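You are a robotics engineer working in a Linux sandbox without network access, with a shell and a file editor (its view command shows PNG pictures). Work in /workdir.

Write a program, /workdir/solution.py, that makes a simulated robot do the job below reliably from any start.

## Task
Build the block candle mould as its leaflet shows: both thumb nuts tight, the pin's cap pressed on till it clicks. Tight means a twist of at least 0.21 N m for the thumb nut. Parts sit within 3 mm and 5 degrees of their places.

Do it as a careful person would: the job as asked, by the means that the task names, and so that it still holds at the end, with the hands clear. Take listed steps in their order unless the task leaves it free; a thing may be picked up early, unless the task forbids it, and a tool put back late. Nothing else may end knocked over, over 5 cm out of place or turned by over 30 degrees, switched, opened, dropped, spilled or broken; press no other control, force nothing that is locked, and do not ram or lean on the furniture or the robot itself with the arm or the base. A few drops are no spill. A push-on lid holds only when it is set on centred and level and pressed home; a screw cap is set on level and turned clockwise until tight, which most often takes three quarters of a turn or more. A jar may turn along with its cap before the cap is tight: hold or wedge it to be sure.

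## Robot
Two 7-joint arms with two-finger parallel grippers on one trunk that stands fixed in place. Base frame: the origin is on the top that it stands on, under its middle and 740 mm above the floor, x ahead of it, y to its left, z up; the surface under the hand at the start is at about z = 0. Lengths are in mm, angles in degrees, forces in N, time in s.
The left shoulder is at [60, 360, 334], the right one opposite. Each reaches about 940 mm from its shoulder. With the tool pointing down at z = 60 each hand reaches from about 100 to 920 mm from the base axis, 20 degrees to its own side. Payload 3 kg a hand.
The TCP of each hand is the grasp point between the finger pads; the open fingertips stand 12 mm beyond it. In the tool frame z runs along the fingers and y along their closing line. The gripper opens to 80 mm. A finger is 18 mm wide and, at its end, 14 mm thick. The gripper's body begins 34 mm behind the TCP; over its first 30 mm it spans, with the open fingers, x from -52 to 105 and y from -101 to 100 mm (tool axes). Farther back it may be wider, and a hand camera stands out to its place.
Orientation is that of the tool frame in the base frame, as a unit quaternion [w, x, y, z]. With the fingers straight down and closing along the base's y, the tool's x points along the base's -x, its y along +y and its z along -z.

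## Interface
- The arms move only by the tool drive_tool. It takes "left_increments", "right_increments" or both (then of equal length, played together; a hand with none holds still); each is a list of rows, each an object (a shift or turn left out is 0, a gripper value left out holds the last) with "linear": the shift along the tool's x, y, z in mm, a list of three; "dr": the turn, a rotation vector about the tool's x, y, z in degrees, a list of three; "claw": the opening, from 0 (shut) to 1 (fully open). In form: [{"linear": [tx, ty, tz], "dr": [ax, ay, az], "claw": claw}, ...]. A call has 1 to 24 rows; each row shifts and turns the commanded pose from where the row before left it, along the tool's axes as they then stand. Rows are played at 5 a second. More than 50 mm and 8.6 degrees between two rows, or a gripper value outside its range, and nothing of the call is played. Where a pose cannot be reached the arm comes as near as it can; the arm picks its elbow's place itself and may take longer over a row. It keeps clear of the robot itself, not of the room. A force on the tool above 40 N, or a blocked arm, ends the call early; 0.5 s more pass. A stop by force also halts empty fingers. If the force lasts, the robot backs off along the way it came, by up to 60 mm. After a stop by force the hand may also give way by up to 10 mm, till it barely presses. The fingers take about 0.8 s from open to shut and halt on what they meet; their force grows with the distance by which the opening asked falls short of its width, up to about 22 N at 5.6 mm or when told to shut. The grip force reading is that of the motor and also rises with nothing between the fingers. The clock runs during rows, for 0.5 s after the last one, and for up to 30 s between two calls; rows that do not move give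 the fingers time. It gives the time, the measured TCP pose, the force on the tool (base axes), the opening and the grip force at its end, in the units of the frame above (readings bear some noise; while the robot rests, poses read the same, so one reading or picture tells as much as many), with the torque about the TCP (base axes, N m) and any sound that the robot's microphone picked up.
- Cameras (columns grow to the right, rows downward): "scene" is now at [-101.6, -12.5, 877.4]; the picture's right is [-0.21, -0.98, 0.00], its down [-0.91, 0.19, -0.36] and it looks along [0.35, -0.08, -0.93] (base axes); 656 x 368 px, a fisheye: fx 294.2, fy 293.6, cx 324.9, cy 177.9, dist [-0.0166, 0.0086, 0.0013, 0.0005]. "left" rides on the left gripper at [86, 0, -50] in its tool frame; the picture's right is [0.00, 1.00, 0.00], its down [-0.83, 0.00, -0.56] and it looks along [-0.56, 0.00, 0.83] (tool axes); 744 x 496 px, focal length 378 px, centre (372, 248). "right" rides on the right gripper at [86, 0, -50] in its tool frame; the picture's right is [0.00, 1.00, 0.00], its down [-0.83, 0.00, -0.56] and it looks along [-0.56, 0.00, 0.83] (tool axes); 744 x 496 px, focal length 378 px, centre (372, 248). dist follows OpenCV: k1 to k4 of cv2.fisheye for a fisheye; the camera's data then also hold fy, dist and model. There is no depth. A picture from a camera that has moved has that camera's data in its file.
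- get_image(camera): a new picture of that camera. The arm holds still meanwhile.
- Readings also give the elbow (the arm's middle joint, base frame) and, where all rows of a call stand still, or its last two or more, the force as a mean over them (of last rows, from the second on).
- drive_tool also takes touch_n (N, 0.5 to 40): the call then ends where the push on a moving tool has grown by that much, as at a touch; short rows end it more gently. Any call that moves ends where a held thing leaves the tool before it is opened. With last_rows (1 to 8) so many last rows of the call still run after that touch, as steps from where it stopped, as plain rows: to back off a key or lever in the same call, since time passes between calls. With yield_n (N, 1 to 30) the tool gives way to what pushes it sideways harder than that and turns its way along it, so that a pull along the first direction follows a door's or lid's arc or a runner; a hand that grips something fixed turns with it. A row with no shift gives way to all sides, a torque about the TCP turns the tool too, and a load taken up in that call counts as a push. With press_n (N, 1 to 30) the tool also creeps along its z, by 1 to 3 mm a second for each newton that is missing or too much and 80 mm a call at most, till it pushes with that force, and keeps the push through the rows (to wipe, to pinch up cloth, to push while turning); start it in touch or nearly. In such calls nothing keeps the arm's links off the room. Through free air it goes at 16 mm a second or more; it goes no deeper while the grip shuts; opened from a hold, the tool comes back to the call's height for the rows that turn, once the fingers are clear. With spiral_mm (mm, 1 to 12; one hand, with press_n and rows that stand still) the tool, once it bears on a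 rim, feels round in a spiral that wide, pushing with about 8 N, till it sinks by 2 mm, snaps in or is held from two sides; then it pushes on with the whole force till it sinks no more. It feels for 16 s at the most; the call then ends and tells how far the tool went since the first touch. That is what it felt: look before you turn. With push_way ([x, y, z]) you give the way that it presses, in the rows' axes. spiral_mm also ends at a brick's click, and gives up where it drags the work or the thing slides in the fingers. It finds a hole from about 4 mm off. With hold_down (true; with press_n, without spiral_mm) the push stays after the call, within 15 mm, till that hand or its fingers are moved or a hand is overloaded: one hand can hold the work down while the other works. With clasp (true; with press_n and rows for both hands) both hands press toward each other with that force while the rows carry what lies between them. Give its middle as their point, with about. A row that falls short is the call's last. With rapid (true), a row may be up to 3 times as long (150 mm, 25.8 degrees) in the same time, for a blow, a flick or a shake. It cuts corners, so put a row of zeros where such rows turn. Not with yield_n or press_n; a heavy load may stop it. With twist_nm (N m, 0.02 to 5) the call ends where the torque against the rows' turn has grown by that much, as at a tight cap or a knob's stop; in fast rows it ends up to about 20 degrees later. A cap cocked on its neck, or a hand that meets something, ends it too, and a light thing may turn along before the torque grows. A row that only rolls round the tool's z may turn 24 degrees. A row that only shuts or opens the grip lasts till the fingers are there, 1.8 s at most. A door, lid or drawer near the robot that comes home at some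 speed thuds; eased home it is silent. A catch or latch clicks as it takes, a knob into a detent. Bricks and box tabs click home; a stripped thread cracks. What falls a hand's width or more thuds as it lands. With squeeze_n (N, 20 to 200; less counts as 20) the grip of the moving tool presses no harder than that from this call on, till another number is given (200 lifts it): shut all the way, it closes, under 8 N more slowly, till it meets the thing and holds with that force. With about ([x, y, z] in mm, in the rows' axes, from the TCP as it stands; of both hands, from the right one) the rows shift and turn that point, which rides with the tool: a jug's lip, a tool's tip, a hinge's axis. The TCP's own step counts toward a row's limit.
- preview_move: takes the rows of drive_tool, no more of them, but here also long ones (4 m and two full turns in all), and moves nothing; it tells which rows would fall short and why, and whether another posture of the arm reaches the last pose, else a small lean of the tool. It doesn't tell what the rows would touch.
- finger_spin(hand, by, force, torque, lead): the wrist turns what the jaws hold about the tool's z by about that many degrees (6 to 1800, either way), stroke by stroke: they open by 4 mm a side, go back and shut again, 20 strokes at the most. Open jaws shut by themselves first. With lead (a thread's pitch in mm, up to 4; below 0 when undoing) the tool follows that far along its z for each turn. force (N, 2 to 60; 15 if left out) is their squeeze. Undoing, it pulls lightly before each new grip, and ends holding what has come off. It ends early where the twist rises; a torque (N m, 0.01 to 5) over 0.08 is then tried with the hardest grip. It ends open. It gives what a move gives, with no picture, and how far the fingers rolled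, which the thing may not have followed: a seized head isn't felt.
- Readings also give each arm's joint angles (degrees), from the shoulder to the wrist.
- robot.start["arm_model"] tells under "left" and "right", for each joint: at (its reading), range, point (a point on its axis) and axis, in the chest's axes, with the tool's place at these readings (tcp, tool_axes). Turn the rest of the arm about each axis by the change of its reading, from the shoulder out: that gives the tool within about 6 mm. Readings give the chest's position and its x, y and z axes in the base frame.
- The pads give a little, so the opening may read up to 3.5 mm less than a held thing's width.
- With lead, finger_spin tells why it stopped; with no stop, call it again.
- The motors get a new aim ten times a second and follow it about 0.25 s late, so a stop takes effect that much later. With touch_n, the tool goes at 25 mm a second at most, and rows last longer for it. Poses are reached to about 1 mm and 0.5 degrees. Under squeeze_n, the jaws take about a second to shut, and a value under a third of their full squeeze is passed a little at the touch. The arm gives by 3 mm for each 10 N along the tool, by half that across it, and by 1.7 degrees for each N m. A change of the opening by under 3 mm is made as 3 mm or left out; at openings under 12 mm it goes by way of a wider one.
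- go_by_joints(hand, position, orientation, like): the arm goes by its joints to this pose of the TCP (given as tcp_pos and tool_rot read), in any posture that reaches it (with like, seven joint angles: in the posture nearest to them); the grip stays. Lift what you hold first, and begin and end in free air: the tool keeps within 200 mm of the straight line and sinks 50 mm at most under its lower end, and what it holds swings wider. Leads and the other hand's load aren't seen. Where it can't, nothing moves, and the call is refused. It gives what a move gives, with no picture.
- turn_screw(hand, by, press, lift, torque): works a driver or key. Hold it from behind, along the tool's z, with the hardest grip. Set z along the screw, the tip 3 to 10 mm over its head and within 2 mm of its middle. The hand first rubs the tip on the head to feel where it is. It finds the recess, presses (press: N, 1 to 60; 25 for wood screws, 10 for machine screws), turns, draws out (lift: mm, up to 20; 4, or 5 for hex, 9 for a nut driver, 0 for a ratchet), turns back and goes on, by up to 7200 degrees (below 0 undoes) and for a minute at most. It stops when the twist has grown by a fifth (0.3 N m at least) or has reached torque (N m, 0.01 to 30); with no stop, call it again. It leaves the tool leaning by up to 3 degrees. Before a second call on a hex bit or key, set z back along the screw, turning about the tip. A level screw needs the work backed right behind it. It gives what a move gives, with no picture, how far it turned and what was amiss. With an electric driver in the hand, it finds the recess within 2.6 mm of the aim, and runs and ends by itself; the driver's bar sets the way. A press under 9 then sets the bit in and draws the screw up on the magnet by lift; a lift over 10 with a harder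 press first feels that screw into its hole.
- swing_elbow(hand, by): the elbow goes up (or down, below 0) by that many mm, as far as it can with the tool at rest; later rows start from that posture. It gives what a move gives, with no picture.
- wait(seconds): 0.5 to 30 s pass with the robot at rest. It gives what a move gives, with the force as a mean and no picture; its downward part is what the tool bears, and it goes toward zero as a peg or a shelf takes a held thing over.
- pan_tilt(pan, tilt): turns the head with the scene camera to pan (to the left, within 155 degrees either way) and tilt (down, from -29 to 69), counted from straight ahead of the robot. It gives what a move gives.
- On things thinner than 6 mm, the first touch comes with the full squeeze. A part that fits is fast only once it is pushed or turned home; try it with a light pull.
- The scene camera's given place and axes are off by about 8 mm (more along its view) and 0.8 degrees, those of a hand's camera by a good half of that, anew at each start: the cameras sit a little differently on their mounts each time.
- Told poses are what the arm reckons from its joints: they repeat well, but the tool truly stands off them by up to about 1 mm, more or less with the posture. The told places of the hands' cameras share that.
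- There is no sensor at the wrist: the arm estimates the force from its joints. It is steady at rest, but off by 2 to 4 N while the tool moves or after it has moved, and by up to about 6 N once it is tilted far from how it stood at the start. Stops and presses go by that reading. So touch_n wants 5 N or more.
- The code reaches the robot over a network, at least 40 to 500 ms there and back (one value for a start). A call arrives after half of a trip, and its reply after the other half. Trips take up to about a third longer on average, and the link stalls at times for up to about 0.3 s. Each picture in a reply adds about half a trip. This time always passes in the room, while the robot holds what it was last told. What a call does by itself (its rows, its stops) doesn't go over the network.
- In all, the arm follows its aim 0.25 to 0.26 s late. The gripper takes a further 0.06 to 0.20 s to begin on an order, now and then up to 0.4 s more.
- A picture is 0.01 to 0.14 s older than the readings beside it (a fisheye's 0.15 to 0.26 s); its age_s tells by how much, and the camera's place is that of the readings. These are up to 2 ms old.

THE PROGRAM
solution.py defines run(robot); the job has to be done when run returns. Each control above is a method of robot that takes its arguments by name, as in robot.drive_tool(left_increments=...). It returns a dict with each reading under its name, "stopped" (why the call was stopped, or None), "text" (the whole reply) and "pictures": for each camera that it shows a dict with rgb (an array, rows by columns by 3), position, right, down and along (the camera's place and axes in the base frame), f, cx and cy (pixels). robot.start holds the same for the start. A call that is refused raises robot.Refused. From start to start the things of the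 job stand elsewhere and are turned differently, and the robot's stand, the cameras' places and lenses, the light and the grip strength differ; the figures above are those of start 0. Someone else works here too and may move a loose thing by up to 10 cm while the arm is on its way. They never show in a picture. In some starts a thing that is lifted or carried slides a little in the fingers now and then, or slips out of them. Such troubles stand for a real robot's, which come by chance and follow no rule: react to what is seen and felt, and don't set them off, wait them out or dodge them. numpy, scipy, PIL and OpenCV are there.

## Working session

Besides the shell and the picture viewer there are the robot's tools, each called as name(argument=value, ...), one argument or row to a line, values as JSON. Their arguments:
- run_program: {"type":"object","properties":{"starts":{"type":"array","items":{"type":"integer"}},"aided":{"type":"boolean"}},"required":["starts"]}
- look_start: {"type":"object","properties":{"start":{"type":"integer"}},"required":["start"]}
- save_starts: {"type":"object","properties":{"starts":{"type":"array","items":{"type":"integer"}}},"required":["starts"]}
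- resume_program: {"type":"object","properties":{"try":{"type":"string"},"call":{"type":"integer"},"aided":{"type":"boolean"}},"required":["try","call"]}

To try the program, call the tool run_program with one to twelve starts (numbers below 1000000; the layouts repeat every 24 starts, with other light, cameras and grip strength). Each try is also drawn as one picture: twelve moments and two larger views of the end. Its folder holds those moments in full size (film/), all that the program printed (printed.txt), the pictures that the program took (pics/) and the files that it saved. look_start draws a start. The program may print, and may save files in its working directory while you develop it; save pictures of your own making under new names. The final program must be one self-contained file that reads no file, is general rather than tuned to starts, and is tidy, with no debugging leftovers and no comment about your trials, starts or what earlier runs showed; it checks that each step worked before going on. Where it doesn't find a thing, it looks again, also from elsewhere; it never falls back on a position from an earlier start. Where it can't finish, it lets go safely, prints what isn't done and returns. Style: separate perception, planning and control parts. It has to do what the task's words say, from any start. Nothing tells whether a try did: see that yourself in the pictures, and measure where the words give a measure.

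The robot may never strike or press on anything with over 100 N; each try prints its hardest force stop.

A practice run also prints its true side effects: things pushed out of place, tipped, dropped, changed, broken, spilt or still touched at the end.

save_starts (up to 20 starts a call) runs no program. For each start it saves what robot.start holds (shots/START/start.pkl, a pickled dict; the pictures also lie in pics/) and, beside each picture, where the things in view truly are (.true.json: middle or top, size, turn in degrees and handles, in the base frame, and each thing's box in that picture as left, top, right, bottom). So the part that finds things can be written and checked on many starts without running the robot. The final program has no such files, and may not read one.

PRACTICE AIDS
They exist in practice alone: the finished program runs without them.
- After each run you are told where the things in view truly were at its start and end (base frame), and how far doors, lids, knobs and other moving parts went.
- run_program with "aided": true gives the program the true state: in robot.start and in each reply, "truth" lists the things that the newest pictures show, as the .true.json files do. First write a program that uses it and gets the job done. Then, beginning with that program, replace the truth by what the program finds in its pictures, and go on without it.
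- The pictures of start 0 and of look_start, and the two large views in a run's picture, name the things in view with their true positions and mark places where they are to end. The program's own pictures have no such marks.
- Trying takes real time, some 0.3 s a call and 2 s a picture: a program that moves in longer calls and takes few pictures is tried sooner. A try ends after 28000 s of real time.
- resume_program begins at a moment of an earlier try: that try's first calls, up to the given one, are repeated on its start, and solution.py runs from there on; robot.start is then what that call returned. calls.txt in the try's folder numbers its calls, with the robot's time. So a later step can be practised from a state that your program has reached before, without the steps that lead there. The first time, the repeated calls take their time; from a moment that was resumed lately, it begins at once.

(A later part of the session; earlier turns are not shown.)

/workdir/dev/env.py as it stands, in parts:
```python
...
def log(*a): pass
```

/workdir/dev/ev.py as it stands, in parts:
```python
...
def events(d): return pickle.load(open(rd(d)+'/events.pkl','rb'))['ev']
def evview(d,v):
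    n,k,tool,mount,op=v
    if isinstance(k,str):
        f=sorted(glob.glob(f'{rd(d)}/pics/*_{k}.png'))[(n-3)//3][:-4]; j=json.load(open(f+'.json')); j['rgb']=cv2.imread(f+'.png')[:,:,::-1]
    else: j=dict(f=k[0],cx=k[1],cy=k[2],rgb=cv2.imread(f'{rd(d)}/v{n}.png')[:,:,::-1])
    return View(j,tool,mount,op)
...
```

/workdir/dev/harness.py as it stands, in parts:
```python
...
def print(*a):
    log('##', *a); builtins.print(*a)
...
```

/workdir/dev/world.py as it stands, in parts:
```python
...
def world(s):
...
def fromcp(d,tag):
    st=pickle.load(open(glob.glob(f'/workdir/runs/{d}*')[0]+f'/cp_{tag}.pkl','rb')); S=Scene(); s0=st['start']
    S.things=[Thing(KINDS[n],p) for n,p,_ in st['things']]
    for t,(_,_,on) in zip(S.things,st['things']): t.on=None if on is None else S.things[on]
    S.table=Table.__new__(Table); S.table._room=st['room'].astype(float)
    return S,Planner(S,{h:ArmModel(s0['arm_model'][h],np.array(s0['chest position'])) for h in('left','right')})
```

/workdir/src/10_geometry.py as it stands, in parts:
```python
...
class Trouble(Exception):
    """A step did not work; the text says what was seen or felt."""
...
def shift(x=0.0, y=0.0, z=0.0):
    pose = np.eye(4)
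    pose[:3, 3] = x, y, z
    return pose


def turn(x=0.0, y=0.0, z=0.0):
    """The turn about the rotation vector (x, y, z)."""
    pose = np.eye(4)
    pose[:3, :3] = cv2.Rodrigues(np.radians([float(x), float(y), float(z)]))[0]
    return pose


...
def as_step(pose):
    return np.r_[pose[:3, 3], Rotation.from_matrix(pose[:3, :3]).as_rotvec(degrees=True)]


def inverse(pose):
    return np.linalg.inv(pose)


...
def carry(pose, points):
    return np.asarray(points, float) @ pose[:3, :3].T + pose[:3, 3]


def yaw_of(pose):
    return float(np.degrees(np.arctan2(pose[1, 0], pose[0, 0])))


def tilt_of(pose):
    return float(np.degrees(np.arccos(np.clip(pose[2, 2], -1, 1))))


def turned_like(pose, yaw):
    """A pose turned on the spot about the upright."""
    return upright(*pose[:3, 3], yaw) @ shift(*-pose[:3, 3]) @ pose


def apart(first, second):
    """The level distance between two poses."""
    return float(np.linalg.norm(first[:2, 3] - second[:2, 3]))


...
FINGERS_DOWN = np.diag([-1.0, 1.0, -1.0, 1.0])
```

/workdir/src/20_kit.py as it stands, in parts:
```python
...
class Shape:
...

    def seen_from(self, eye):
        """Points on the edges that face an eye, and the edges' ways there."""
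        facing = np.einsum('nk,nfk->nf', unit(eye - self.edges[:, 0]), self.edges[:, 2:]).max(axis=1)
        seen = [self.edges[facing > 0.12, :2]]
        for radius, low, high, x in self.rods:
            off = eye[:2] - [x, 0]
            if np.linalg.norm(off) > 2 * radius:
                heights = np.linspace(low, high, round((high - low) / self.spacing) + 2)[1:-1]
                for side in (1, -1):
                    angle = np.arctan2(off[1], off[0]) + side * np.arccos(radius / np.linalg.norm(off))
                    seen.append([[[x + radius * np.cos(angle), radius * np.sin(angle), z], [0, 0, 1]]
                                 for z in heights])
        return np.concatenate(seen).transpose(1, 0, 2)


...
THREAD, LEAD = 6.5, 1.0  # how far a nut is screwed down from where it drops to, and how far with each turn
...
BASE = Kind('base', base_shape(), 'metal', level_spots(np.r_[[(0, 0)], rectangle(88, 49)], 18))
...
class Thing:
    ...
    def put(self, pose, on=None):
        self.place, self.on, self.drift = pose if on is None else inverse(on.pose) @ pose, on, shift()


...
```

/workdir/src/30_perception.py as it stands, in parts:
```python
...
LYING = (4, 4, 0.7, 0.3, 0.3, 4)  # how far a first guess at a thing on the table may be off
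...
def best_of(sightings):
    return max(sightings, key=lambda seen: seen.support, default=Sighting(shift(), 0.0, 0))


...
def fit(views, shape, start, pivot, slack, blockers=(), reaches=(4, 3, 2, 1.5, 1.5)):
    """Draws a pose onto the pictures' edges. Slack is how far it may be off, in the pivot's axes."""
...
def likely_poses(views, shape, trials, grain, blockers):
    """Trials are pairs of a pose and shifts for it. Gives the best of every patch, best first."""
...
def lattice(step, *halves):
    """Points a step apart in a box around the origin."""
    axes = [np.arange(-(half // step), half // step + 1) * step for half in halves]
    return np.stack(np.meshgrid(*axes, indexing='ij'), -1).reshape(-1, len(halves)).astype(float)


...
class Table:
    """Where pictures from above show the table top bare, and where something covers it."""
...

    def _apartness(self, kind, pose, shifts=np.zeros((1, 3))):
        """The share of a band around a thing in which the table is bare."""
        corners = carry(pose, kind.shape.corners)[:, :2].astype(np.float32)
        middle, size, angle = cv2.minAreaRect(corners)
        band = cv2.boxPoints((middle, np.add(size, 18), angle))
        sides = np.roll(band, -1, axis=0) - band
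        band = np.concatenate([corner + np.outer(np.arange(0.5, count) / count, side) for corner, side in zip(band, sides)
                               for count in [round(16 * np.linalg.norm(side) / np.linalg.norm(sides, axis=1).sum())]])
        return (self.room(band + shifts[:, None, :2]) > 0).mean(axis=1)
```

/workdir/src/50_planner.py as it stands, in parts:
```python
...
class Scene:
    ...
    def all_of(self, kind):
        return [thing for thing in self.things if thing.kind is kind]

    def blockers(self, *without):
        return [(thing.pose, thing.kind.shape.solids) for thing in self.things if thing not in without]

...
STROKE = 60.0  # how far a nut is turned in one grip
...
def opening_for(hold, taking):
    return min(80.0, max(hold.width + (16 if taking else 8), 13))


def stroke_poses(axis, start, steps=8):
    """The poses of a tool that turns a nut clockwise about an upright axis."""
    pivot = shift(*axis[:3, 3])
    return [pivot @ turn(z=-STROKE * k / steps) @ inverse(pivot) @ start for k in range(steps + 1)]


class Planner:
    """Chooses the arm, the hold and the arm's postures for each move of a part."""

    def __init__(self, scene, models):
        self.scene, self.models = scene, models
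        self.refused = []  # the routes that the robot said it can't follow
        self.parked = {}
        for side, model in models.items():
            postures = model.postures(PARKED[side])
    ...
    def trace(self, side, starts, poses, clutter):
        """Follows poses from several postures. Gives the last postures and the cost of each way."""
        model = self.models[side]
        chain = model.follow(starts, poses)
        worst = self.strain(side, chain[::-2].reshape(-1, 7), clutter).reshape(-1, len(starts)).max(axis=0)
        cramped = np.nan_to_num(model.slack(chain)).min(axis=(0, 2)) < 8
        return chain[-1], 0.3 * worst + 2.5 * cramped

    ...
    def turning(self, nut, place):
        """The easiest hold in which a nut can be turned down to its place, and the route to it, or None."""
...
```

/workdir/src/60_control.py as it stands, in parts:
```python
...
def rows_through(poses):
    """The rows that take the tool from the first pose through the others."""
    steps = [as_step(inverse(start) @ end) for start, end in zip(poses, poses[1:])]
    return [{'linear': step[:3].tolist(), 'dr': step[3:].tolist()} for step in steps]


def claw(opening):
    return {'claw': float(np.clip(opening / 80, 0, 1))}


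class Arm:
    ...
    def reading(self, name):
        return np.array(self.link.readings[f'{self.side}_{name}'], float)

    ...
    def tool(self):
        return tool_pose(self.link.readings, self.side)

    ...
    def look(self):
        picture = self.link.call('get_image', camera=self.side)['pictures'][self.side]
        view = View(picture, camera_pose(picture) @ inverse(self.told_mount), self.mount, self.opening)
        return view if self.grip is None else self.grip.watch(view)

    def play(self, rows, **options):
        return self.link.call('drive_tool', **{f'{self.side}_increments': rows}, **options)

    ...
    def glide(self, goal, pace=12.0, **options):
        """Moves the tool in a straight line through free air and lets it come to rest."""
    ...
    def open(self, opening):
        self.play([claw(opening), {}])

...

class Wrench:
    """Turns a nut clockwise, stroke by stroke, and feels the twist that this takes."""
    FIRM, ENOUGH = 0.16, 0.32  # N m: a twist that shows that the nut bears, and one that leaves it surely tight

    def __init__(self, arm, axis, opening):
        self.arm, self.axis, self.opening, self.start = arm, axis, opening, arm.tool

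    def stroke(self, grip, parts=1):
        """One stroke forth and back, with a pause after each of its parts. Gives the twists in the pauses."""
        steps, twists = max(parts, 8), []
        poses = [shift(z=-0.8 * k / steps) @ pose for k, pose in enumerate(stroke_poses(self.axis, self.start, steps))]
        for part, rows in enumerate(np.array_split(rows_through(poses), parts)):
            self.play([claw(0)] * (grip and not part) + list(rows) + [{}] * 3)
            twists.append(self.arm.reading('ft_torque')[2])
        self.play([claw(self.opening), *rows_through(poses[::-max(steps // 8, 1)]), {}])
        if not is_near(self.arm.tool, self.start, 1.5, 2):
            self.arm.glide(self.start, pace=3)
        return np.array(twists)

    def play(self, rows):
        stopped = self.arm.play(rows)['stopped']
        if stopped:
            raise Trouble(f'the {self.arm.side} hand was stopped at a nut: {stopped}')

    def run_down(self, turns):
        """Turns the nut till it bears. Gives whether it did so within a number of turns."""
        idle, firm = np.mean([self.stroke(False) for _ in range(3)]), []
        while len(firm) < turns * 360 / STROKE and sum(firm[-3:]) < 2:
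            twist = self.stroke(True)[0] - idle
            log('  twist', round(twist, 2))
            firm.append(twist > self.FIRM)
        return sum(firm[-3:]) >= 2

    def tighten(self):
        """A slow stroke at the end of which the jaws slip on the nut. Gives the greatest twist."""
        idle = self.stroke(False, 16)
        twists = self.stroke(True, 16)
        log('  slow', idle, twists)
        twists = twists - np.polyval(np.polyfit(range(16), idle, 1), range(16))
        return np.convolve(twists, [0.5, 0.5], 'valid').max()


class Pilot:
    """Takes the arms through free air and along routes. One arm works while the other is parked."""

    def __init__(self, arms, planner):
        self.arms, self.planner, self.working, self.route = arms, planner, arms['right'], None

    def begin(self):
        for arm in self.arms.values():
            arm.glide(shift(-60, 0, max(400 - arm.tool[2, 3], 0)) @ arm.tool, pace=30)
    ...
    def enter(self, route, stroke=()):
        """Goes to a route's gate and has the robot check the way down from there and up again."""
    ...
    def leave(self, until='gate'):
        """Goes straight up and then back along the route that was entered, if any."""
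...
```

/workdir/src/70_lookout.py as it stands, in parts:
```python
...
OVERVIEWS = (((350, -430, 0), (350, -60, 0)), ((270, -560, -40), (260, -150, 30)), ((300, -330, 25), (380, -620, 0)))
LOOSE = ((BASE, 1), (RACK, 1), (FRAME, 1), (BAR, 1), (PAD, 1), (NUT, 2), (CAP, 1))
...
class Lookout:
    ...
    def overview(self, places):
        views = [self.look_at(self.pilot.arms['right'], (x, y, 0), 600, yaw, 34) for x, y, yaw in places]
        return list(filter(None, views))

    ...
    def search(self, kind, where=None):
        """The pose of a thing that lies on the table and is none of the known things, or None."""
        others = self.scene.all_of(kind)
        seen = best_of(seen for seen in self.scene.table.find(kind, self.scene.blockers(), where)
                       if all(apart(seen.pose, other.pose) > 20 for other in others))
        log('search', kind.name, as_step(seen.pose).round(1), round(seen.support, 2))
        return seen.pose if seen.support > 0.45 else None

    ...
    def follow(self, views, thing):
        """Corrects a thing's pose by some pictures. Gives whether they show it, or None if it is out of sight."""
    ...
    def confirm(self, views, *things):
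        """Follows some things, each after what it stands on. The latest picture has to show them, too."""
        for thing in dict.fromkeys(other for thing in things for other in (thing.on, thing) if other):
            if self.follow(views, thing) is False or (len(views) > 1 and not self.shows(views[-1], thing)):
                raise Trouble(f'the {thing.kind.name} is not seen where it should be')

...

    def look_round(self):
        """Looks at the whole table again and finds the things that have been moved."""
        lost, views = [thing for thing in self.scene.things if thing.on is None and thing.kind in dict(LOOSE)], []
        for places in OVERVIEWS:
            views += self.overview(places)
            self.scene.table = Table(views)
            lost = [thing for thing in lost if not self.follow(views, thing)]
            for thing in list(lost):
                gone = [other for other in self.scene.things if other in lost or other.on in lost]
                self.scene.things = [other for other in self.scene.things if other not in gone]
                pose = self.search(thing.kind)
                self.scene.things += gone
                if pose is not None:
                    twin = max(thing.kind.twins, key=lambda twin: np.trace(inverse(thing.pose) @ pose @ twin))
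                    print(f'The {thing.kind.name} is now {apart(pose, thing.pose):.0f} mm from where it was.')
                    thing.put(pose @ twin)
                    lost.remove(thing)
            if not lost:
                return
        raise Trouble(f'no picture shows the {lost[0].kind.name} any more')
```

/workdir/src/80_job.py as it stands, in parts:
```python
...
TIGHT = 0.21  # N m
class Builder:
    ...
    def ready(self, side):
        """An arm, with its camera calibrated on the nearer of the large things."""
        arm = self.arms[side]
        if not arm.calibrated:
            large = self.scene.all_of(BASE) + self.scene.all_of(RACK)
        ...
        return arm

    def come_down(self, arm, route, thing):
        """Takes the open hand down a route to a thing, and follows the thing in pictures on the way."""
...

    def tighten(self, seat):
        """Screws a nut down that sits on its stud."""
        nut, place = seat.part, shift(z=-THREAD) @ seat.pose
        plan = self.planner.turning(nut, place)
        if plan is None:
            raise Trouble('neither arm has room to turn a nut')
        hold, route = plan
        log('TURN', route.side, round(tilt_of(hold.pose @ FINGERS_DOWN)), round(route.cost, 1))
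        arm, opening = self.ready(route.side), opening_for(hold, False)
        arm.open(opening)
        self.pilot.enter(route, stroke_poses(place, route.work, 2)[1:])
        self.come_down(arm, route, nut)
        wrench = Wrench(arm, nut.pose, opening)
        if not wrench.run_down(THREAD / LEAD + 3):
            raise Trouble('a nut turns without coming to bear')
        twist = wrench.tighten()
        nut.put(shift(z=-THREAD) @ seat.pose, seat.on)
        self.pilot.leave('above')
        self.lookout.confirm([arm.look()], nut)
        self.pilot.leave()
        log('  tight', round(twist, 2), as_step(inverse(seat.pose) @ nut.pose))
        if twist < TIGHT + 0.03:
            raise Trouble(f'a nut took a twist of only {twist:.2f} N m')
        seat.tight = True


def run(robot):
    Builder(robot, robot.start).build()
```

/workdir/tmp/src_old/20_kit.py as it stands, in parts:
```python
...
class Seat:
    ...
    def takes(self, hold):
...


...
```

```bash
cd /workdir
python3 - <<'EOF'
p='/workdir/src/60_control.py'; s=open(p).read()
a=s.index('class Wrench:'); b=s.index('class Pilot:')
s=s[:a]+'''class Wrench:
    """Turns a nut clockwise, stroke by stroke, and feels the twist that this takes."""
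    BEARING, ENOUGH = 0.12, 0.29  # N m: a twist that shows that the nut bears, and one that leaves it well tight

    def __init__(self, arm, axis, start, opening):
        self.arm, self.axis, self.start, self.opening = arm, axis, start, opening

    def load(self):
        """The force on the hand, and its torque about the nut's axis."""
        force, lever = self.arm.reading('wrist_force'), (self.arm.tool - self.axis)[:3, 3] / 1000
        return np.r_[force, (self.arm.reading('ft_torque') + np.cross(lever, force))[2]]

    def stroke(self, angle):
        """Goes back, grips, turns and lets go. Gives the twist at the end, read against the hand at rest."""
        arm, forth = self.arm, stroke_poses(self.axis, self.start, angle)
        back = [arm.tool, *stroke_poses(self.axis, self.start, yaw_of(self.start @ inverse(arm.tool)))[-2::-1]]
        forth = [shift(z=-down) @ pose for down, pose in zip(np.linspace(0, 0.7, len(forth)), forth)]
        stopped = arm.play([*rows_through(back), {}, claw(0), *rows_through(forth), {}])['stopped']
        held, width = self.load(), arm.opening
        arm.open(self.opening)
        *force, twist = held - self.load()
        log('  twist', angle, round(twist, 2), width, np.round(force, 1))
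        if stopped or np.linalg.norm(force) > 18 or abs(width - 26.5) > 3:
            raise Trouble(f'the grip on a nut was {width:.0f} mm wide and pushed with {np.linalg.norm(force):.0f} N')
        return twist

    def tighten(self, turns):
        """Runs the nut down within a number of turns and draws it tight. Gives the greatest twist felt."""
        twists = [0.0]
        while len(twists) < turns * 360 / STROKE and min(twists[-2:]) < self.BEARING:
            twists.append(self.stroke(STROKE))
        for angle in (8, 14, 20, 5, 11, 17, 24, 30) if twists[-1] >= self.BEARING else ():
            if max(twists[-8:]) < self.ENOUGH or EXPLORE:
                twists.append(self.stroke(angle))
        return max(twists[-8:])
EXPLORE = True


'''+s[b:]
open(p,'w').write(s)
p='/workdir/src/50_planner.py'; s=open(p).read()
a=s.index('def stroke_poses'); b=s.index('class Planner')
s=s[:a]+'''def stroke_poses(axis, start, angle=STROKE):
    """The poses of a tool that turns a nut clockwise about an upright axis."""
    pivot = shift(*axis[:3, 3])
    return [pivot @ turn(z=-turned) @ inverse(pivot) @ start for turned in np.linspace(0, angle, int(abs(angle) / 7.6) + 2)]


'''+s[b:]
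open(p,'w').write(s)
p='/workdir/src/80_job.py'; s=open(p).read()
a=s.index('    def tighten'); b=s.index('def run(')
s=s[:a]+'''    def tighten(self, seat):
        """Screws down a nut that sits on its stud, and checks its twist and its height."""
        nut, base = seat.part, seat.on
        plan = self.planner.turning(nut, shift(z=-THREAD) @ seat.pose)
        if plan is None:
            raise Trouble('neither arm has room to turn a nut')
        hold, route = plan
        log('TURN', route.side, round(tilt_of(hold.pose @ FINGERS_DOWN)), round(route.cost, 1))
        arm, opening, planned = self.ready(route.side), opening_for(hold, False), inverse(base.pose)
        arm.open(opening)
        self.pilot.enter(route, stroke_poses(seat.pose, route.work)[4::4])
        self.come_down(arm, route, base)
        twist = Wrench(arm, seat.pose, base.pose @ planned @ route.work, opening).tighten(THREAD / LEAD + 2)
        arm.glide(shift(z=route.lifted[2, 3] - arm.tool[2, 3]) @ arm.tool, pace=6)
        arm.glide(route.lifted)
        nut.put(shift(z=-THREAD) @ seat.pose, base)
        self.pilot.leave('above')
        self.lookout.confirm([arm.look()], nut)
        self.pilot.leave()
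        gap = (nut.pose - seat.pose)[2, 3] + THREAD
        log('  tight', round(twist, 2), gap)
        if twist < TIGHT + 0.03 or gap > 2:
            raise Trouble(f'a nut took a twist of {twist:.2f} N m and stands {gap:.0f} mm over the bar')
        seat.tight = True


'''+s[b:]
open(p,'w').write(s)
p='/workdir/src/70_lookout.py'; s=open(p).read()
a=s.index('    def look_round')
s=s[:a]+'''    def look_round(self):
        """Looks at the whole table again and finds the things that have been moved."""
        scene, views = self.scene, []
        lost = [thing for thing in scene.things if thing.on is None and thing.kind in dict(LOOSE)]
        for places in OVERVIEWS:
            views += self.overview(places)
            scene.table = Table(views)
            lost = [thing for thing in lost if not self.follow(views, thing)]
            for thing in list(lost):
                known = scene.things
                load = [other for other in known if other.on is thing]
                scene.things = [other for other in known if other not in lost and other.on not in lost]
                pose = self.search_loaded(thing, load) if load else self.search(thing.kind)
                scene.things = known
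                if pose is not None:
                    twin = max(thing.kind.twins, key=lambda twin: np.trace(inverse(thing.pose) @ pose @ twin))
                    print(f'The {thing.kind.name} is now {apart(pose, thing.pose):.0f} mm from where it was.')
                    thing.put(pose @ twin)
                    lost.remove(thing)
            if not lost:
                return
        raise Trouble(f'no picture shows the {lost[0].kind.name} any more')

    def search_loaded(self, thing, load):
        """The pose of a thing that was moved a little way with parts on it, or None."""
        shape = thing.kind.shape.joined([(part.kind.shape, part.place) for part in load])
        seen = self.scene.table.find_near(shape, thing.pose, self.scene.blockers())
        log('search loaded', thing.kind.name, as_step(seen.pose).round(1), round(seen.support, 2))
        return seen.pose if seen.support > 0.45 else None
'''
open(p,'w').write(s)
p='/workdir/src/30_perception.py'; s=open(p).read()
s=s.replace('''    def _apartness(''','''    def find_near(self, shape, pose, blockers):
        """The best sighting of a large shape that has been pushed along the table from a pose."""
        shifts = lattice(2 * self.GRAIN, 130, 130, 0)
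        trials = [(turned_like(pose, yaw), shifts) for yaw in np.arange(-60, 61, 3)]
        return best_of(fit(self.views, shape, start, shift(*start[:3, 3]), LYING, blockers)
                       for start in likely_poses(self.views, shape, trials, 2 * self.GRAIN, blockers)[:6])

    def _apartness(''')
open(p,'w').write(s)
p='/workdir/src/20_kit.py'; s=open(p).read()
s=s.replace('''    def seen_from(''','''    def joined(self, parts):
        """This shape with others on it, which are given with their places, turned by quarter turns."""
        whole = copy.copy(self)
        for shape, place in parts:
            edges = shape.edges @ place[:3, :3].T
            edges[:, 0] += place[:3, 3]
            whole.edges = np.concatenate([whole.edges, edges[::3]])
            whole.solids = np.concatenate([whole.solids, np.sort(carry(place, shape.solids), axis=1)])
        return whole

    def seen_from(''')
open(p,'w').write(s)
EOF
cat > tmp/d.py <<'EOF'
exec(open('/workdir/dev/world.py').read()); exec(open('/workdir/dev/ev.py').read().split('\n',1)[1])
S,P=fromcp('030','12'); E=events('030'); views=[evview('030',v) for v in E[41]['views']]
base=S.all_of(BASE)[0]; load=[t for t in S.things if t.on is base]; T=Table(views); t=time.time()
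sh=BASE.shape.joined([(p.kind.shape,p.place) for p in load])
for d in (shift(),shift(-60,70)):
    seen=T.find_near(sh,d@base.pose,()); print(as_step(seen.pose),seen.support,seen.points,time.time()-t)
EOF
OMP_NUM_THREADS=1 python3 tmp/d.py; python3 dev/mk.py dev/m_all.py runs/030_start2 12
```

```text
[388.51 -97.09   0.25  -0.05   0.18  97.34] 0.6248927038626609 1165 52.83431434631348
[388.52 -97.1    0.26  -0.05   0.19  97.34] 0.6233877901977644 1163 105.12921357154846
resume 030_start2 call 472
```

resume_program(
  try="030_start2",
  call=472,
  aided=true,
)

```text
start 2: the program ran to its end; ended at 2688 s after 743 calls; force stops 0; side effects: none; picture: runs/031_start2/film.png
truly, at the start (base frame, mm): mould base middle [385.0, -112.0, 69.0], turned 91.0 degrees; mould pad middle [167.0, -217.0, 7.0], turned -82.0 degrees; corner post middle [456.0, 151.0, 55.0], turned -86.0 degrees; corner post middle [460.0, 101.0, 55.0], turned -86.0 degrees; corner post middle [406.0, 147.0, 55.0], turned -86.0 degrees; corner post middle [410.0, 97.0, 55.0], turned -86.0 degrees; fluted mould wall middle [359.0, 118.0, 48.0], turned -86.0 degrees; fluted mould wall middle [321.0, 115.0, 48.0], turned -86.0 degrees; smooth mould wall middle [283.0, 112.0, 48.0], turned -86.0 degrees; smooth mould wall middle [245.0, 110.0, 48.0], turned -86.0 degrees; top frame middle [393.0, -332.0, 17.0], turned -80.0 degrees; centring bar middle [306.0, -347.0, 16.0], turned -80.0 degrees; thumb nut middle [156.0, -146.0, 7.0], turned -146.0 degrees; thumb nut middle [284.0, -118.0, 7.0], turned -96.0 degrees; mould leaflet middle [628.0, -55.0, 133.0], turned -92.0 degrees; light switch rocker middle [785.0, -250.0, 453.0], turned to 7.0 degrees (shut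 -7.0, open 7.0)
truly, at the end (base frame, mm): mould base middle [385.0, -115.0, 69.0], turned 88.0 degrees; mould pad middle [386.0, -116.0, 24.0], turned -92.0 degrees; wick pin middle [386.0, -117.0, 85.0], turned 166.0 degrees; corner post middle [350.0, -78.0, 57.0], turned -2.0 degrees; corner post middle [348.0, -150.0, 57.0], turned 88.0 degrees; corner post middle [420.0, -152.0, 57.0], turned 88.0 degrees; fluted mould wall middle [384.0, -151.0, 64.0], turned -2.0 degrees; smooth mould wall middle [350.0, -114.0, 64.0], turned -92.0 degrees; smooth mould wall middle [421.0, -116.0, 64.0], turned 88.0 degrees; top frame middle [385.0, -116.0, 112.0], turned -92.0 degrees; centring bar middle [385.0, -116.0, 121.0], turned -92.0 degrees; thumb nut middle [388.0, -37.0, 132.0], turned 169.0 degrees; thumb nut middle [383.0, -193.0, 132.0], turned 60.0 degrees; pin cap middle [386.0, -117.0, 144.0], turned 98.0 degrees
truly, parts that move: light switch rocker turns from -7 (shut) to 7 (open) degrees: 7 at the start, 7 to 7 on the way, 7 at the end
Trouble: a nut took a twist of -0.00 N m and stands 0 mm over the bar.
Trouble: a nut took a twist of 0.21 N m and stands -0 mm over the bar.
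Trouble: a nut took a twist of -0.01 N m and stands -0 mm over the bar.
Trouble: the grip on a nut was 26 mm wide and pushed with 20 N.
Trouble: the grip on a nut was 26 mm wide and pushed with 19 N.
Trouble: the left arm would fall short on its way down.
Trouble: the left arm would fall short on its way down.
Trouble: the cap did not click.
FINISHED
```

```bash
cd /workdir && grep "^  twist\|TURN\|Trouble\|tight\|MOVE\|calib\|sits\|probe\|heard" runs/031_start2/log.txt | sed 's/^  twist //' | cut -c1-110 | awk '{ if ($1 ~ /^[0-9.]+$/ && NF<9) printf "%s:%s ", $1+0, $2; else print "\n"$0 }' | grep -v "^$"; grep -n -A2 -B3 "  twist" runs/031_start2/log.txt | sed -n 122,140p | cut -c1-160
```

```text
TURN right 0 0.3
60:0.01 60:-0.01 60:0.02 60:0.09 60:0.03 60:0.04 60:-0.01 60:-0.01 60:0.03 60:0.01 60:-0.07 60:-0.06 60:0.01 60:0.0 60:0.08 60:0.04 60:-0.02 60:0.02 60:-0.03 60:-0.01 60:0.01 60:-0.13 60:-0.02 60:-0.03 60:0.15 60:-0.02 60:-0.03 60:0.0 60:-0.03 60:0.06 60:-0.04 60:-0.01 60:0.05 60:0.09 60:0.03 60:0.2 60:0.02 60:-0.12 60:0.04 60:-0.17 60:-0.06 60:-0.22 60:-0.05 60:-0.04 60:-0.05 60:-0.11 60:-0.07 60:-0.0 60:-0.12 60:-0.1 
  tight -0.0 0.09041224251562596
## Trouble: a nut took a twist of -0.00 N m and stands 0 mm over the bar.
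TURN right 0 0.3
60:0.16 60:0.15 8:0.19 14:0.18 20:0.12 5:0.21 11:0.18 17:0.15 24:0.04 30:-0.04 
  tight 0.21 -0.11453196719043035
## Trouble: a nut took a twist of 0.21 N m and stands -0 mm over the bar.
TURN right 0 0.4
60:-0.15 60:-0.09 60:-0.15 60:-0.14 60:-0.1 60:-0.08 60:-0.22 60:-0.06 60:-0.09 60:-0.01 60:-0.19 60:-0.1 60:-0.08 60:-0.11 60:-0.26 60:-0.12 60:-0.13 60:-0.19 60:-0.22 60:-0.22 60:-0.18 60:-0.13 60:-0.05 60:-0.04 60:-0.11 60:-0.08 60:-0.2 60:-0.08 60:-0.09 60:-0.09 60:-0.02 60:-0.16 60:-0.11 60:-0.08 60:-0.11 60:-0.16 60:-0.11 60:-0.05 60:-0.02 60:-0.05 60:-0.07 60:-0.09 60:-0.12 60:-0.11 60:-0.01 60:-0.11 60:-0.06 60:-0.05 60:-0.02 60:-0.05 
  tight -0.01 -0.09020214626666245
## Trouble: a nut took a twist of -0.01 N m and stands -0 mm over the bar.
  MOVED base [-1.23  1.03 -0.12  0.01 -0.01 -1.09]
TURN right 0 0.5
60:-0.08 60:-0.23 60:-0.02 60:-0.05 60:-0.14 60:-0.01 60:-0.08 60:-0.02 60:0.01 60:-0.06 60:-0.06 60:-0.05 60:-0.01 60:0.02 60:0.02 60:-0.02 60:-0.04 60:-0.01 60:-0.03 60:-0.04 60:0.02 60:0.04 60:-0.05 60:-0.03 60:0.02 60:-0.01 60:-0.03 60:-0.02 60:0.0 60:0.02 60:0.01 60:-0.01 60:0.03 60:-0.17 60:-0.02 60:-0.09 60:-0.09 60:-0.12 60:0.06 60:-0.04 60:-0.07 60:-0.03 60:-0.1 60:0.01 60:0.08 60:-0.03 60:0.05 60:-0.02 60:-0.01 60:0.24 8:0.21 14:-0.01 20:-0.07 5:0.16 11:0.1 17:0.0 24:-0.08 30:0.24 
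  tight 0.24 0.06840655983896227
MOVE nut right at [ 0.    0.   16.61] lean 12 drop 0 cost 2.2 to [382.7  -36.72 132.4 ] base
  probe short 0.0
  sits [-0.15  0.42  0.06 -0.05 -0.04  0.  ]
TURN right 0 0.0
60:-0.0 60:-0.01 60:-0.02 60:0.01 60:-0.01 60:0.03 60:0.0 60:0.03 60:0.04 
## Trouble: the grip on a nut was 26 mm wide and pushed with 20 N.
TURN right 0 0.0
  MOVED base [-1.49 -1.3   0.09 -0.01  0.01 -1.5 ]
60:-0.08 60:-0.04 60:0.05 60:-0.04 60:-0.04 60:0.18 60:0.01 60:0.0 60:-0.09 60:0.03 60:-0.04 60:-0.03 60:0.08 60:0.15 60:0.07 60:-0.14 60:0.01 60:0.14 60:-0.03 60:0.0 60:0.09 60:-0.01 60:-0.0 60:0.01 60:0.06 60:0.02 60:0.04 
## Trouble: the grip on a nut was 26 mm wide and pushed with 19 N.
TURN right 0 0.0
60:0.07 60:-0.0 60:0.04 60:0.3 60:0.3 8:0.13 14:0.28 20:0.13 5:0.02 11:0.35 17:0.21 24:0.22 30:0.1 
  tight 0.35 0.05304561732634738
MOVE cap left at [ 0.  0. 14.] lean 0 drop 0 cost 2.5 to [ 384.38 -115.05  137.04] base
calibrated left 9 0.14 [-4.48  4.73  5.21 -0.25 -0.33  0.3 ]
## Trouble: the left arm would fall short on its way down.
MOVE cap left at [ 0.  0. 14.] lean 0 drop 0 cost 2.5 to [ 384.38 -115.05  137.04] base
## Trouble: the left arm would fall short on its way down.
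MOVE cap left at [ 0.  0. 14.] lean 0 drop 0 cost 2.7 to [ 384.38 -115.05  137.04] base
MOVE cap left at [ 0.3  -0.36 16.23] lean 1 drop 0 cost 2.0 to [ 384.38 -115.05  137.04] base
  MOVED base [ 1.28 -1.43 -0.76  0.01 -0.03 -0.16]
  probe short 1.6
## Trouble: the cap did not click.
MOVE cap left at [ 0.37 -0.23 16.26] lean 1 drop 0 cost 2.0 to [ 385.38 -115.68  136.33] base
  probe short -0.1
1206 2673s drive l 1  p [ 385.  -115.6  144.1] z [-0.23  0.25] F [ 1.   1.2 20.9] M [-0.01  0.34  0.03] w 17.4
  MOVED cap [-1.84  3.35 -0.62  0.36  0.55  0.  ]
  sits [-0.03  2.07 -0.62  0.36  0.55  0.  ]
137-563 1090s drive r 19  p [ 386.  -190.2  140.3] z [-0. -0.] F [-0.2  0.8  2.1] M [-0.11 -0.4  -0.16] w 25.6 [ 19  -8   9 162   3  26 -28]  
138-564 1092s drive r 2  p [ 386.  -190.2  140.3] z [-0. -0.] F [0.4 0.6 2.1] M [-0.12 -0.19 -0.1 ] w 35.5   
139:  twist 60.0 -0.06 25.6 [-0.6  0.2  0. ]
140-565 1097s drive r 19  p [ 385.6 -190.8  140.4] z [0. 0.] F [0.  3.1 3. ] M [-0.34 -0.06 -0.34] w 25.6 [ 19  -8   9 162   3  25 -28]  
141-566 1098s drive r 2  p [ 385.6 -190.8  140.3] z [0. 0.] F [0.8 3.  2.7] M [-0.38 -0.07 -0.12] w 35.6   
142:  twist 60.0 -0.22 25.6 [-0.8  0.1  0.3]
143-567 1103s drive r 19  p [ 386.  -190.2  139.8] z [-0.   -0.01] F [-4.8  2.5  2.8] M [-0.31 -0.14 -0.23] w 25.6 [ 19  -8  10 162   3  26 -28]  
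144-568 1105s drive r 2  p [ 386.  -190.1  139.7] z [-0. -0.] F [-0.8  1.3  1.6] M [-0.37 -0.17 -0.18] w 35.6   
145:  twist 60.0 -0.05 25.6 [-4.   1.2  1.2]
146-569 1110s drive r 19  p [ 385.8 -190.6  140.3] z [-0.  0.] F [-3.8  3.4  2.6] M [-0.26  0.02 -0.18] w 25.7 [ 19  -8   9 162   4  26 -29]  
147-570 1111s drive r 2  p [ 385.9 -190.5  140.3] z [-0.  0.] F [0.7 2.3 1.5] M [-0.36  0.02 -0.14] w 35.6   
148:  twist 60.0 -0.04 25.7 [-4.5  1.1  1.1]
149-571 1116s drive r 19  p [ 385.7 -190.6  140.2] z [-0.01 -0.  ] F [-1.9  2.5  2.5] M [-0.21  0.03 -0.22] w 25.7 [ 19  -8   9 162   3  26 -28]  
150-572 1117s drive r 2  p [ 386.8 -191.   140. ] z [-0.01 -0.  ] F [1.  1.6 2. ] M [-0.29 -0.03 -0.17] w 35.7   
151:  twist 60.0 -0.05 25.7 [-2.9  0.9  0.5]
152-573 1122s drive r 19  p [ 385.9 -190.6  140.9] z [-0.  0.] F [-3.3  2.7  2.4] M [-0.3  -0.12 -0.2 ] w 25.7 [ 19  -8   9 162   3  26 -29]  
153-574 1124s drive r 2  p [ 385.9 -190.6  140.8] z [-0.  0.] F [0.7 1.4 1.4] M [-0.32 -0.07 -0.09] w 35.6   
154:  twist 60.0 -0.11 25.7 [-4.   1.3  1. ]
155-575 1129s drive r 19  p [ 385.8 -190.7  139.9] z [ 0.01 -0.  ] F [-3.7  1.2  2.5] M [-0.08 -0.15 -0.2 ] w 25.7 [ 19  -8  10 162   2  25 -27]  
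```

```bash
cd /workdir && n=$(grep -n "pushed with 20" runs/031_start2/log.txt | head -1 | cut -d: -f1); sed -n "$((n-33)),$((n))p" runs/031_start2/log.txt | grep -v "drive r 2 \|image" | cut -c1-170; n=$(grep -n "MOVE cap" runs/031_start2/log.txt | head -1 | cut -d: -f1); sed -n "$n,\$p" runs/031_start2/log.txt | grep -v "image\|go_by\|drive l 1  p \[.*w 3\|track.*base" | sed -n '10,200p' | cut -c1-200 | grep "preview\|cap\|drive l [1-5] " | tail -62
```

```text
   track 64 base [930, 932] d [-0.92  0.74 -0.01 -0.01  0.02 -0.41] z 0.9 sup 0.9 351
933 2064s drive r 5  p [383.3 -36.9 170.8] z [ 0.   -0.01] F [0.4 1.9 1.4] M [-0.08 -0.28 -0.1 ] w 35.4   
   track 65 base [932, 934] d [-0.73  0.96  0.02 -0.01  0.02 -0.39] z 1.0 sup 0.91 382
935 2067s drive r 9 {'touch_n': 9} p [382.5 -36.5 141. ] z [0. 0.] F [1.3 1.6 2.7] M [-0.19 -0.02  0.04] w 35.4 [  39    5    6  146   -1   29 -156]  
936 2071s drive r 12  p [383.1 -36.4 140.4] z [-0.01  0.  ] F [1.9 1.  1.7] M [-0.11 -0.07 -0.2 ] w 27.1 [ 42   5   3 146   0  30 -97]  
  twist 60.0 -0.0 27.1 [ 0.3 -0.2  0. ]
938 2077s drive r 19  p [383.1 -36.4 140.1] z [-0. -0.] F [0.6 1.4 2.5] M [-0.1 -0.2  0.1] w 25.5 [ 40   5   5 146  -1  30 -96]  
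  twist 60.0 -0.01 25.5 [0.5 0.  0.3]
940 2083s drive r 19  p [382.8 -36.2 140.2] z [ 0.   -0.01] F [0.2 6.7 0.7] M [-0.22 -0.25 -0.13] w 27.1 [ 38   5   7 146  -2  30 -96]  
  twist 60.0 -0.02 27.1 [0.8 4.2 0. ]
942 2090s drive r 19  p [382.5 -35.7 140.1] z [0.   0.01] F [-4.2  6.7  4. ] M [-0.36 -0.15 -0.18] w 27.1 [ 36   5   9 146  -1  29 -96]  
  twist 60.0 0.01 27.1 [-3.8  3.8  2.5]
944 2097s drive r 19  p [382.4 -35.6 139.8] z [-0.  0.] F [-1.6  7.8  1.8] M [ 0.03 -0.14 -0.24] w 25.5 [ 34   5  11 146  -2  29 -96]  
  twist 60.0 -0.01 25.5 [-1.8  7.1  0.1]
946 2104s drive r 19  p [383.8 -36.6 140.4] z [ 0. -0.] F [1.4 7.4 1.8] M [-0.1  -0.06 -0.09] w 25.5 [ 32   5  12 146  -2  29 -96]  
  twist 60.0 0.03 25.5 [0.9 5.7 1.1]
948 2111s drive r 19  p [382.1 -35.  139.9] z [-0.  0.] F [-0.2 12.2  1.9] M [-0.37 -0.14 -0.09] w 25.5 [ 31   5  14 146  -2  29 -96]  
  twist 60.0 0.0 25.5 [0.1 8.9 0.7]
950 2117s drive r 19  p [382.3 -34.8 140.1] z [-0. -0.] F [-2.9 18.5  0.3] M [-0.24 -0.13 -0.25] w 25.5 [ 30   5  15 146  -3  30 -95]  
  twist 60.0 0.03 25.5 [-4.1 16.2  0.2]
952 2124s drive r 19  p [384.  -35.3 141. ] z [0. 0.] F [ 1.2 20.6  1.3] M [ 0.12 -0.07  0.02] w 25.6 [ 28   5  16 146  -3  29 -95]  
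  twist 60.0 0.04 25.6 [ 0.1 20.4 -0.1]
## Trouble: the grip on a nut was 26 mm wide and pushed with 20 N.
1143 2590s drive l 4  p [ 383.8 -114.6  162.2] z [-0.03  0.01] F [ 0.9 -0.8  0.5] M [-0.05  0.25 -0.07] w 17.1   
1144 2592s drive l 5  p [ 383.3 -113.3  162. ] z [-0.02  0.01] F [2.  1.2 1.3] M [-0.07  0.53  0.06] w 17.1   
1145 2593s drive l 5  p [ 383.4 -113.9  161.7] z [-0.02  0.01] F [ 2.  -0.2  1.6] M [ 0.04  0.32 -0.01] w 17.1   
1146 2595s drive l 3  p [ 383.8 -114.4  158.5] z [-0.02  0.01] F [1.9 0.1 2.9] M [-0.04  0.3  -0.06] w 17.1   
1147 2596s drive l 1  p [ 383.7 -114.3  158.6] z [-0.02  0.01] F [1.9 0.1 2.9] M [-0.04  0.32 -0.06] w 17.1   
1148 2596s drive l 1  p [ 384.  -114.8  158.5] z [-0.02  0.01] F [2.2 0.1 4.6] M [-0.04  0.39 -0.09] w 17.1   
1149 2597s drive l 1  p [ 383.6 -114.2  158.4] z [-0.02  0.01] F [2.2 0.4 6.3] M [-0.01  0.38 -0.08] w 17.1   
1150 2598s drive l 1  p [ 383.9 -114.6  158.2] z [-0.02  0.01] F [ 0.9  0.3 10.1] M [-0.06  0.32  0.03] w 17.1   
1151 2599s drive l 1  p [ 383.9 -114.6  158.2] z [-0.02  0.01] F [ 0.9  0.3 11.8] M [-0.08  0.31  0.01] w 17.1   
1152 2600s drive l 1  p [ 384.  -114.9  158.1] z [-0.02  0.01] F [ 1.   0.4 13.3] M [-0.11  0.33  0.02] w 17.1   
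1153 2601s drive l 1  p [ 384.2 -115.3  158. ] z [-0.01  0.01] F [ 0.2  1.4 15.4] M [-0.14  0.3   0.  ] w 17.1   
1154 2602s drive l 1  p [ 384.3 -115.3  157.9] z [-0.02  0.  ] F [-0.4  1.  17.3] M [-0.13  0.28  0.  ] w 17.1   
1155 2602s drive l 1  p [ 384.3 -115.6  157.7] z [-0.01  0.  ] F [-0.2  1.3 19.5] M [-0.15  0.13 -0.04] w 17.1   
1156 2603s drive l 1  p [ 384.3 -115.7  157.6] z [-0.01  0.  ] F [-0.5  1.9 21.6] M [-0.13  0.15 -0.03] w 17.1   
1157 2604s drive l 1  p [ 384.4 -115.8  157.5] z [-0.01  0.  ] F [-0.9  2.6 23.6] M [-0.14  0.15 -0.05] w 17.1   
1158 2605s drive l 1  p [ 384.5 -116.   157.4] z [-0.01  0.  ] F [-1.4  3.2 25.7] M [-0.13  0.17 -0.03] w 17.1   
1159 2606s drive l 1  p [ 385.1 -116.2  157.2] z [-0.01  0.  ] F [-1.9  4.  27.8] M [-0.14  0.17 -0.02] w 17.1   
1160 2607s drive l 1  p [ 385.3 -116.5  157.2] z [-0.01  0.  ] F [-2.3  4.7 29.8] M [-0.12  0.17 -0.02] w 17.1   
1161 2608s drive l 1  p [ 385.3 -116.5  157.1] z [-0.01 -0.  ] F [ 0.1  3.1 30.8] M [-0.2   0.24  0.02] w 17.1   
1162 2608s drive l 1  p [ 385.4 -116.6  157. ] z [-0.01 -0.  ] F [-0.3  3.5 32.8] M [-0.18  0.25  0.01] w 17.1   
1163 2609s drive l 1  p [ 385.1 -116.6  157. ] z [-0.01 -0.  ] F [-0.8  4.2 34.9] M [-0.18  0.23  0.01] w 17.1   
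1164 2610s drive l 1  p [ 384.4 -115.5  146.8] z [-0.02  0.01] F [-0.3  0.2 21.7] M [ 0.29  0.38 -0.06] w 17.5   
1165 2611s drive l 1  p [ 384.4 -115.4  146.7] z [-0.02  0.01] F [-0.2  0.1 21.5] M [ 0.29  0.38 -0.06] w 17.5   
## Trouble: the cap did not click.
1167 2614s drive l 3  p [ 383.7 -116.   177.4] z [-0.02  0.01] F [1.  1.3 1.6] M [-0.03  0.15 -0.06] w 17.5   
1168 2616s drive l 5  p [ 384.5 -114.7  217.6] z [-0.02  0.01] F [ 1.1  0.7 -1. ] M [-0.21  0.25  0.04] w 17.5   
MOVE cap left at [ 0.37 -0.23 16.26] lean 1 drop 0 cost 2.0 to [ 385.38 -115.68  136.33] base
1179 2635s drive l 1  p [ 385.  -115.   330.1] z [-0.02  0.01] F [1.8 0.2 1.5] M [-0.03  0.33 -0.12] w 17.4   
1180 preview_move every row is in reach
   track 125 cap [1181] d [-0.18 -0.21 -0.02 -0.03  0.03  0.  ] z 314.1 sup 0.04 27
   track 126 cap [1181] d [-2.62  2.51  4.35  8.4   8.47  0.08] z 318.5 sup 0.92 26
   track 131 cap [1183] d [ 0. -0.  0.  0. -0. -0.] z 205.7 sup 0.81 26
   track 132 cap [1183] d [-0.15  0.15  0.56  4.93  4.9   0.04] z 206.3 sup 1.0 26
   track 136 cap [1185] d [-0.01 -0.1  -0.05  0.02 -0.03  0.  ] z 158.7 sup 0.96 26
1186 2649s drive l 3  p [ 382.9 -114.5  162.3] z [-0.23  0.26] F [ 1.2 -0.2  1.6] M [0.01 0.23 0.19] w 17.4   
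   track 140 cap [1187] d [ 0.05 -0.03 -0.1   0.02 -0.02 -0.  ] z 150.2 sup 0.96 25
1188 2654s drive l 4  p [ 384.5 -113.5  158. ] z [-0.24  0.25] F [ 0.  -0.6  2. ] M [-0.01  0.05 -0.04] w 17.4   
1189 2656s drive l 5  p [ 384.4 -113.4  157.7] z [-0.24  0.25] F [ 1.3 -0.1  3.3] M [-0.1   0.2   0.09] w 17.4   
1190 2658s drive l 5  p [ 383.3 -114.5  157.8] z [-0.24  0.26] F [0.8 0.4 2.2] M [-0.09  0.21  0.01] w 17.4   
1191 2659s drive l 5  p [ 383.6 -113.5  157.4] z [-0.24  0.26] F [ 0.5 -1.   1.7] M [0.05 0.1  0.15] w 17.4   
1192 2661s drive l 3  p [ 383.9 -113.6  152.6] z [-0.24  0.26] F [0.9 0.3 2.1] M [-0.16  0.23  0.1 ] w 17.4   
1193 2662s drive l 1  p [ 384.  -113.8  152.5] z [-0.24  0.26] F [0.9 0.2 3.6] M [-0.14  0.23  0.08] w 17.4   
1194 2662s drive l 1  p [ 384.  -114.4  152.4] z [-0.23  0.25] F [0.1 0.6 4.8] M [-0.08  0.26  0.07] w 17.4   
1195 2663s drive l 1  p [ 383.7 -113.9  152.3] z [-0.23  0.25] F [0.3 1.3 7. ] M [-0.18  0.2   0.13] w 17.4   
1196 2664s drive l 1  p [ 383.9 -114.9  152.1] z [-0.23  0.25] F [ 0.4 -0.4  9.3] M [-0.14  0.24 -0.06] w 17.4   
1197 2665s drive l 1  p [ 383.8 -114.7  152. ] z [-0.23  0.25] F [ 0.3  0.6 11.9] M [-0.18  0.21 -0.08] w 17.4   
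1198 2666s drive l 1  p [ 384.  -114.8  152. ] z [-0.23  0.25] F [-0.1  0.8 14. ] M [-0.19  0.22 -0.09] w 17.4   
1199 2667s drive l 1  p [ 384.1 -114.9  152. ] z [-0.23  0.25] F [-0.8  2.2 16.6] M [-0.19  0.24 -0.09] w 17.4   
1200 2668s drive l 1  p [ 384.2 -115.   151.8] z [-0.23  0.25] F [-1.9  2.  20.6] M [-0.18  0.24 -0.08] w 17.3   
1201 2669s drive l 1  p [ 384.5 -115.2  151.8] z [-0.23  0.25] F [-2.8  4.1 23.4] M [-0.16  0.21 -0.12] w 17.4   
1202 2670s drive l 1  p [ 384.9 -115.6  151.8] z [-0.23  0.25] F [-3.2  2.7 25. ] M [-0.16  0.21 -0.12] w 17.3   
1203 2670s drive l 1  p [ 385.1 -115.7  151.7] z [-0.23  0.25] F [-2.   2.8 26.9] M [-0.17  0.19 -0.11] w 17.4   
1204 2671s drive l 1  p [ 385.2 -116.   151.7] z [-0.23  0.25] F [-2.5  3.4 29. ] M [-0.12  0.2  -0.12] w 17.4   
1205 2672s drive l 1  p [ 386.  -116.6  151.5] z [-0.23  0.24] F [-1.8  3.6 30.9] M [-0.14  0.2  -0.11] w 17.4   
1206 2673s drive l 1  p [ 385.  -115.6  144.1] z [-0.23  0.25] F [ 1.   1.2 20.9] M [-0.01  0.34  0.03] w 17.4   heard: snap
1207 2674s drive l 1  p [ 384.9 -115.7  144.1] z [-0.23  0.25] F [ 1.   1.  20.8] M [-0.02  0.34  0.04] w 17.4   
1208 2676s drive l 2  p [ 384.7 -115.4  144.9] z [-0.24  0.26] F [ 2.5 -0.1  0.8] M [-0.12  0.42  0.06] w 26.4   
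1210 2679s drive l 3  p [ 384.5 -115.2  176.5] z [-0.24  0.26] F [2.2 0.7 1.9] M [-0.15  0.24  0.06] w 26.4   
1211 2681s drive l 5  p [ 384.6 -115.   216.3] z [-0.01  0.  ] F [0.7 0.3 1.1] M [ 0.01  0.21 -0.01] w 26.4   
   track 146 cap [1214, 1212] d [-1.35  2.77  0.28 -0.1  -0.04  0.  ] z 136.5 sup 0.71 97
   track 147 cap [1214, 1212] d [-1.84  3.35 -0.62  0.36  0.55  0.  ] z 135.5 sup 0.92 97
  MOVED cap [-1.84  3.35 -0.62  0.36  0.55  0.  ]
```

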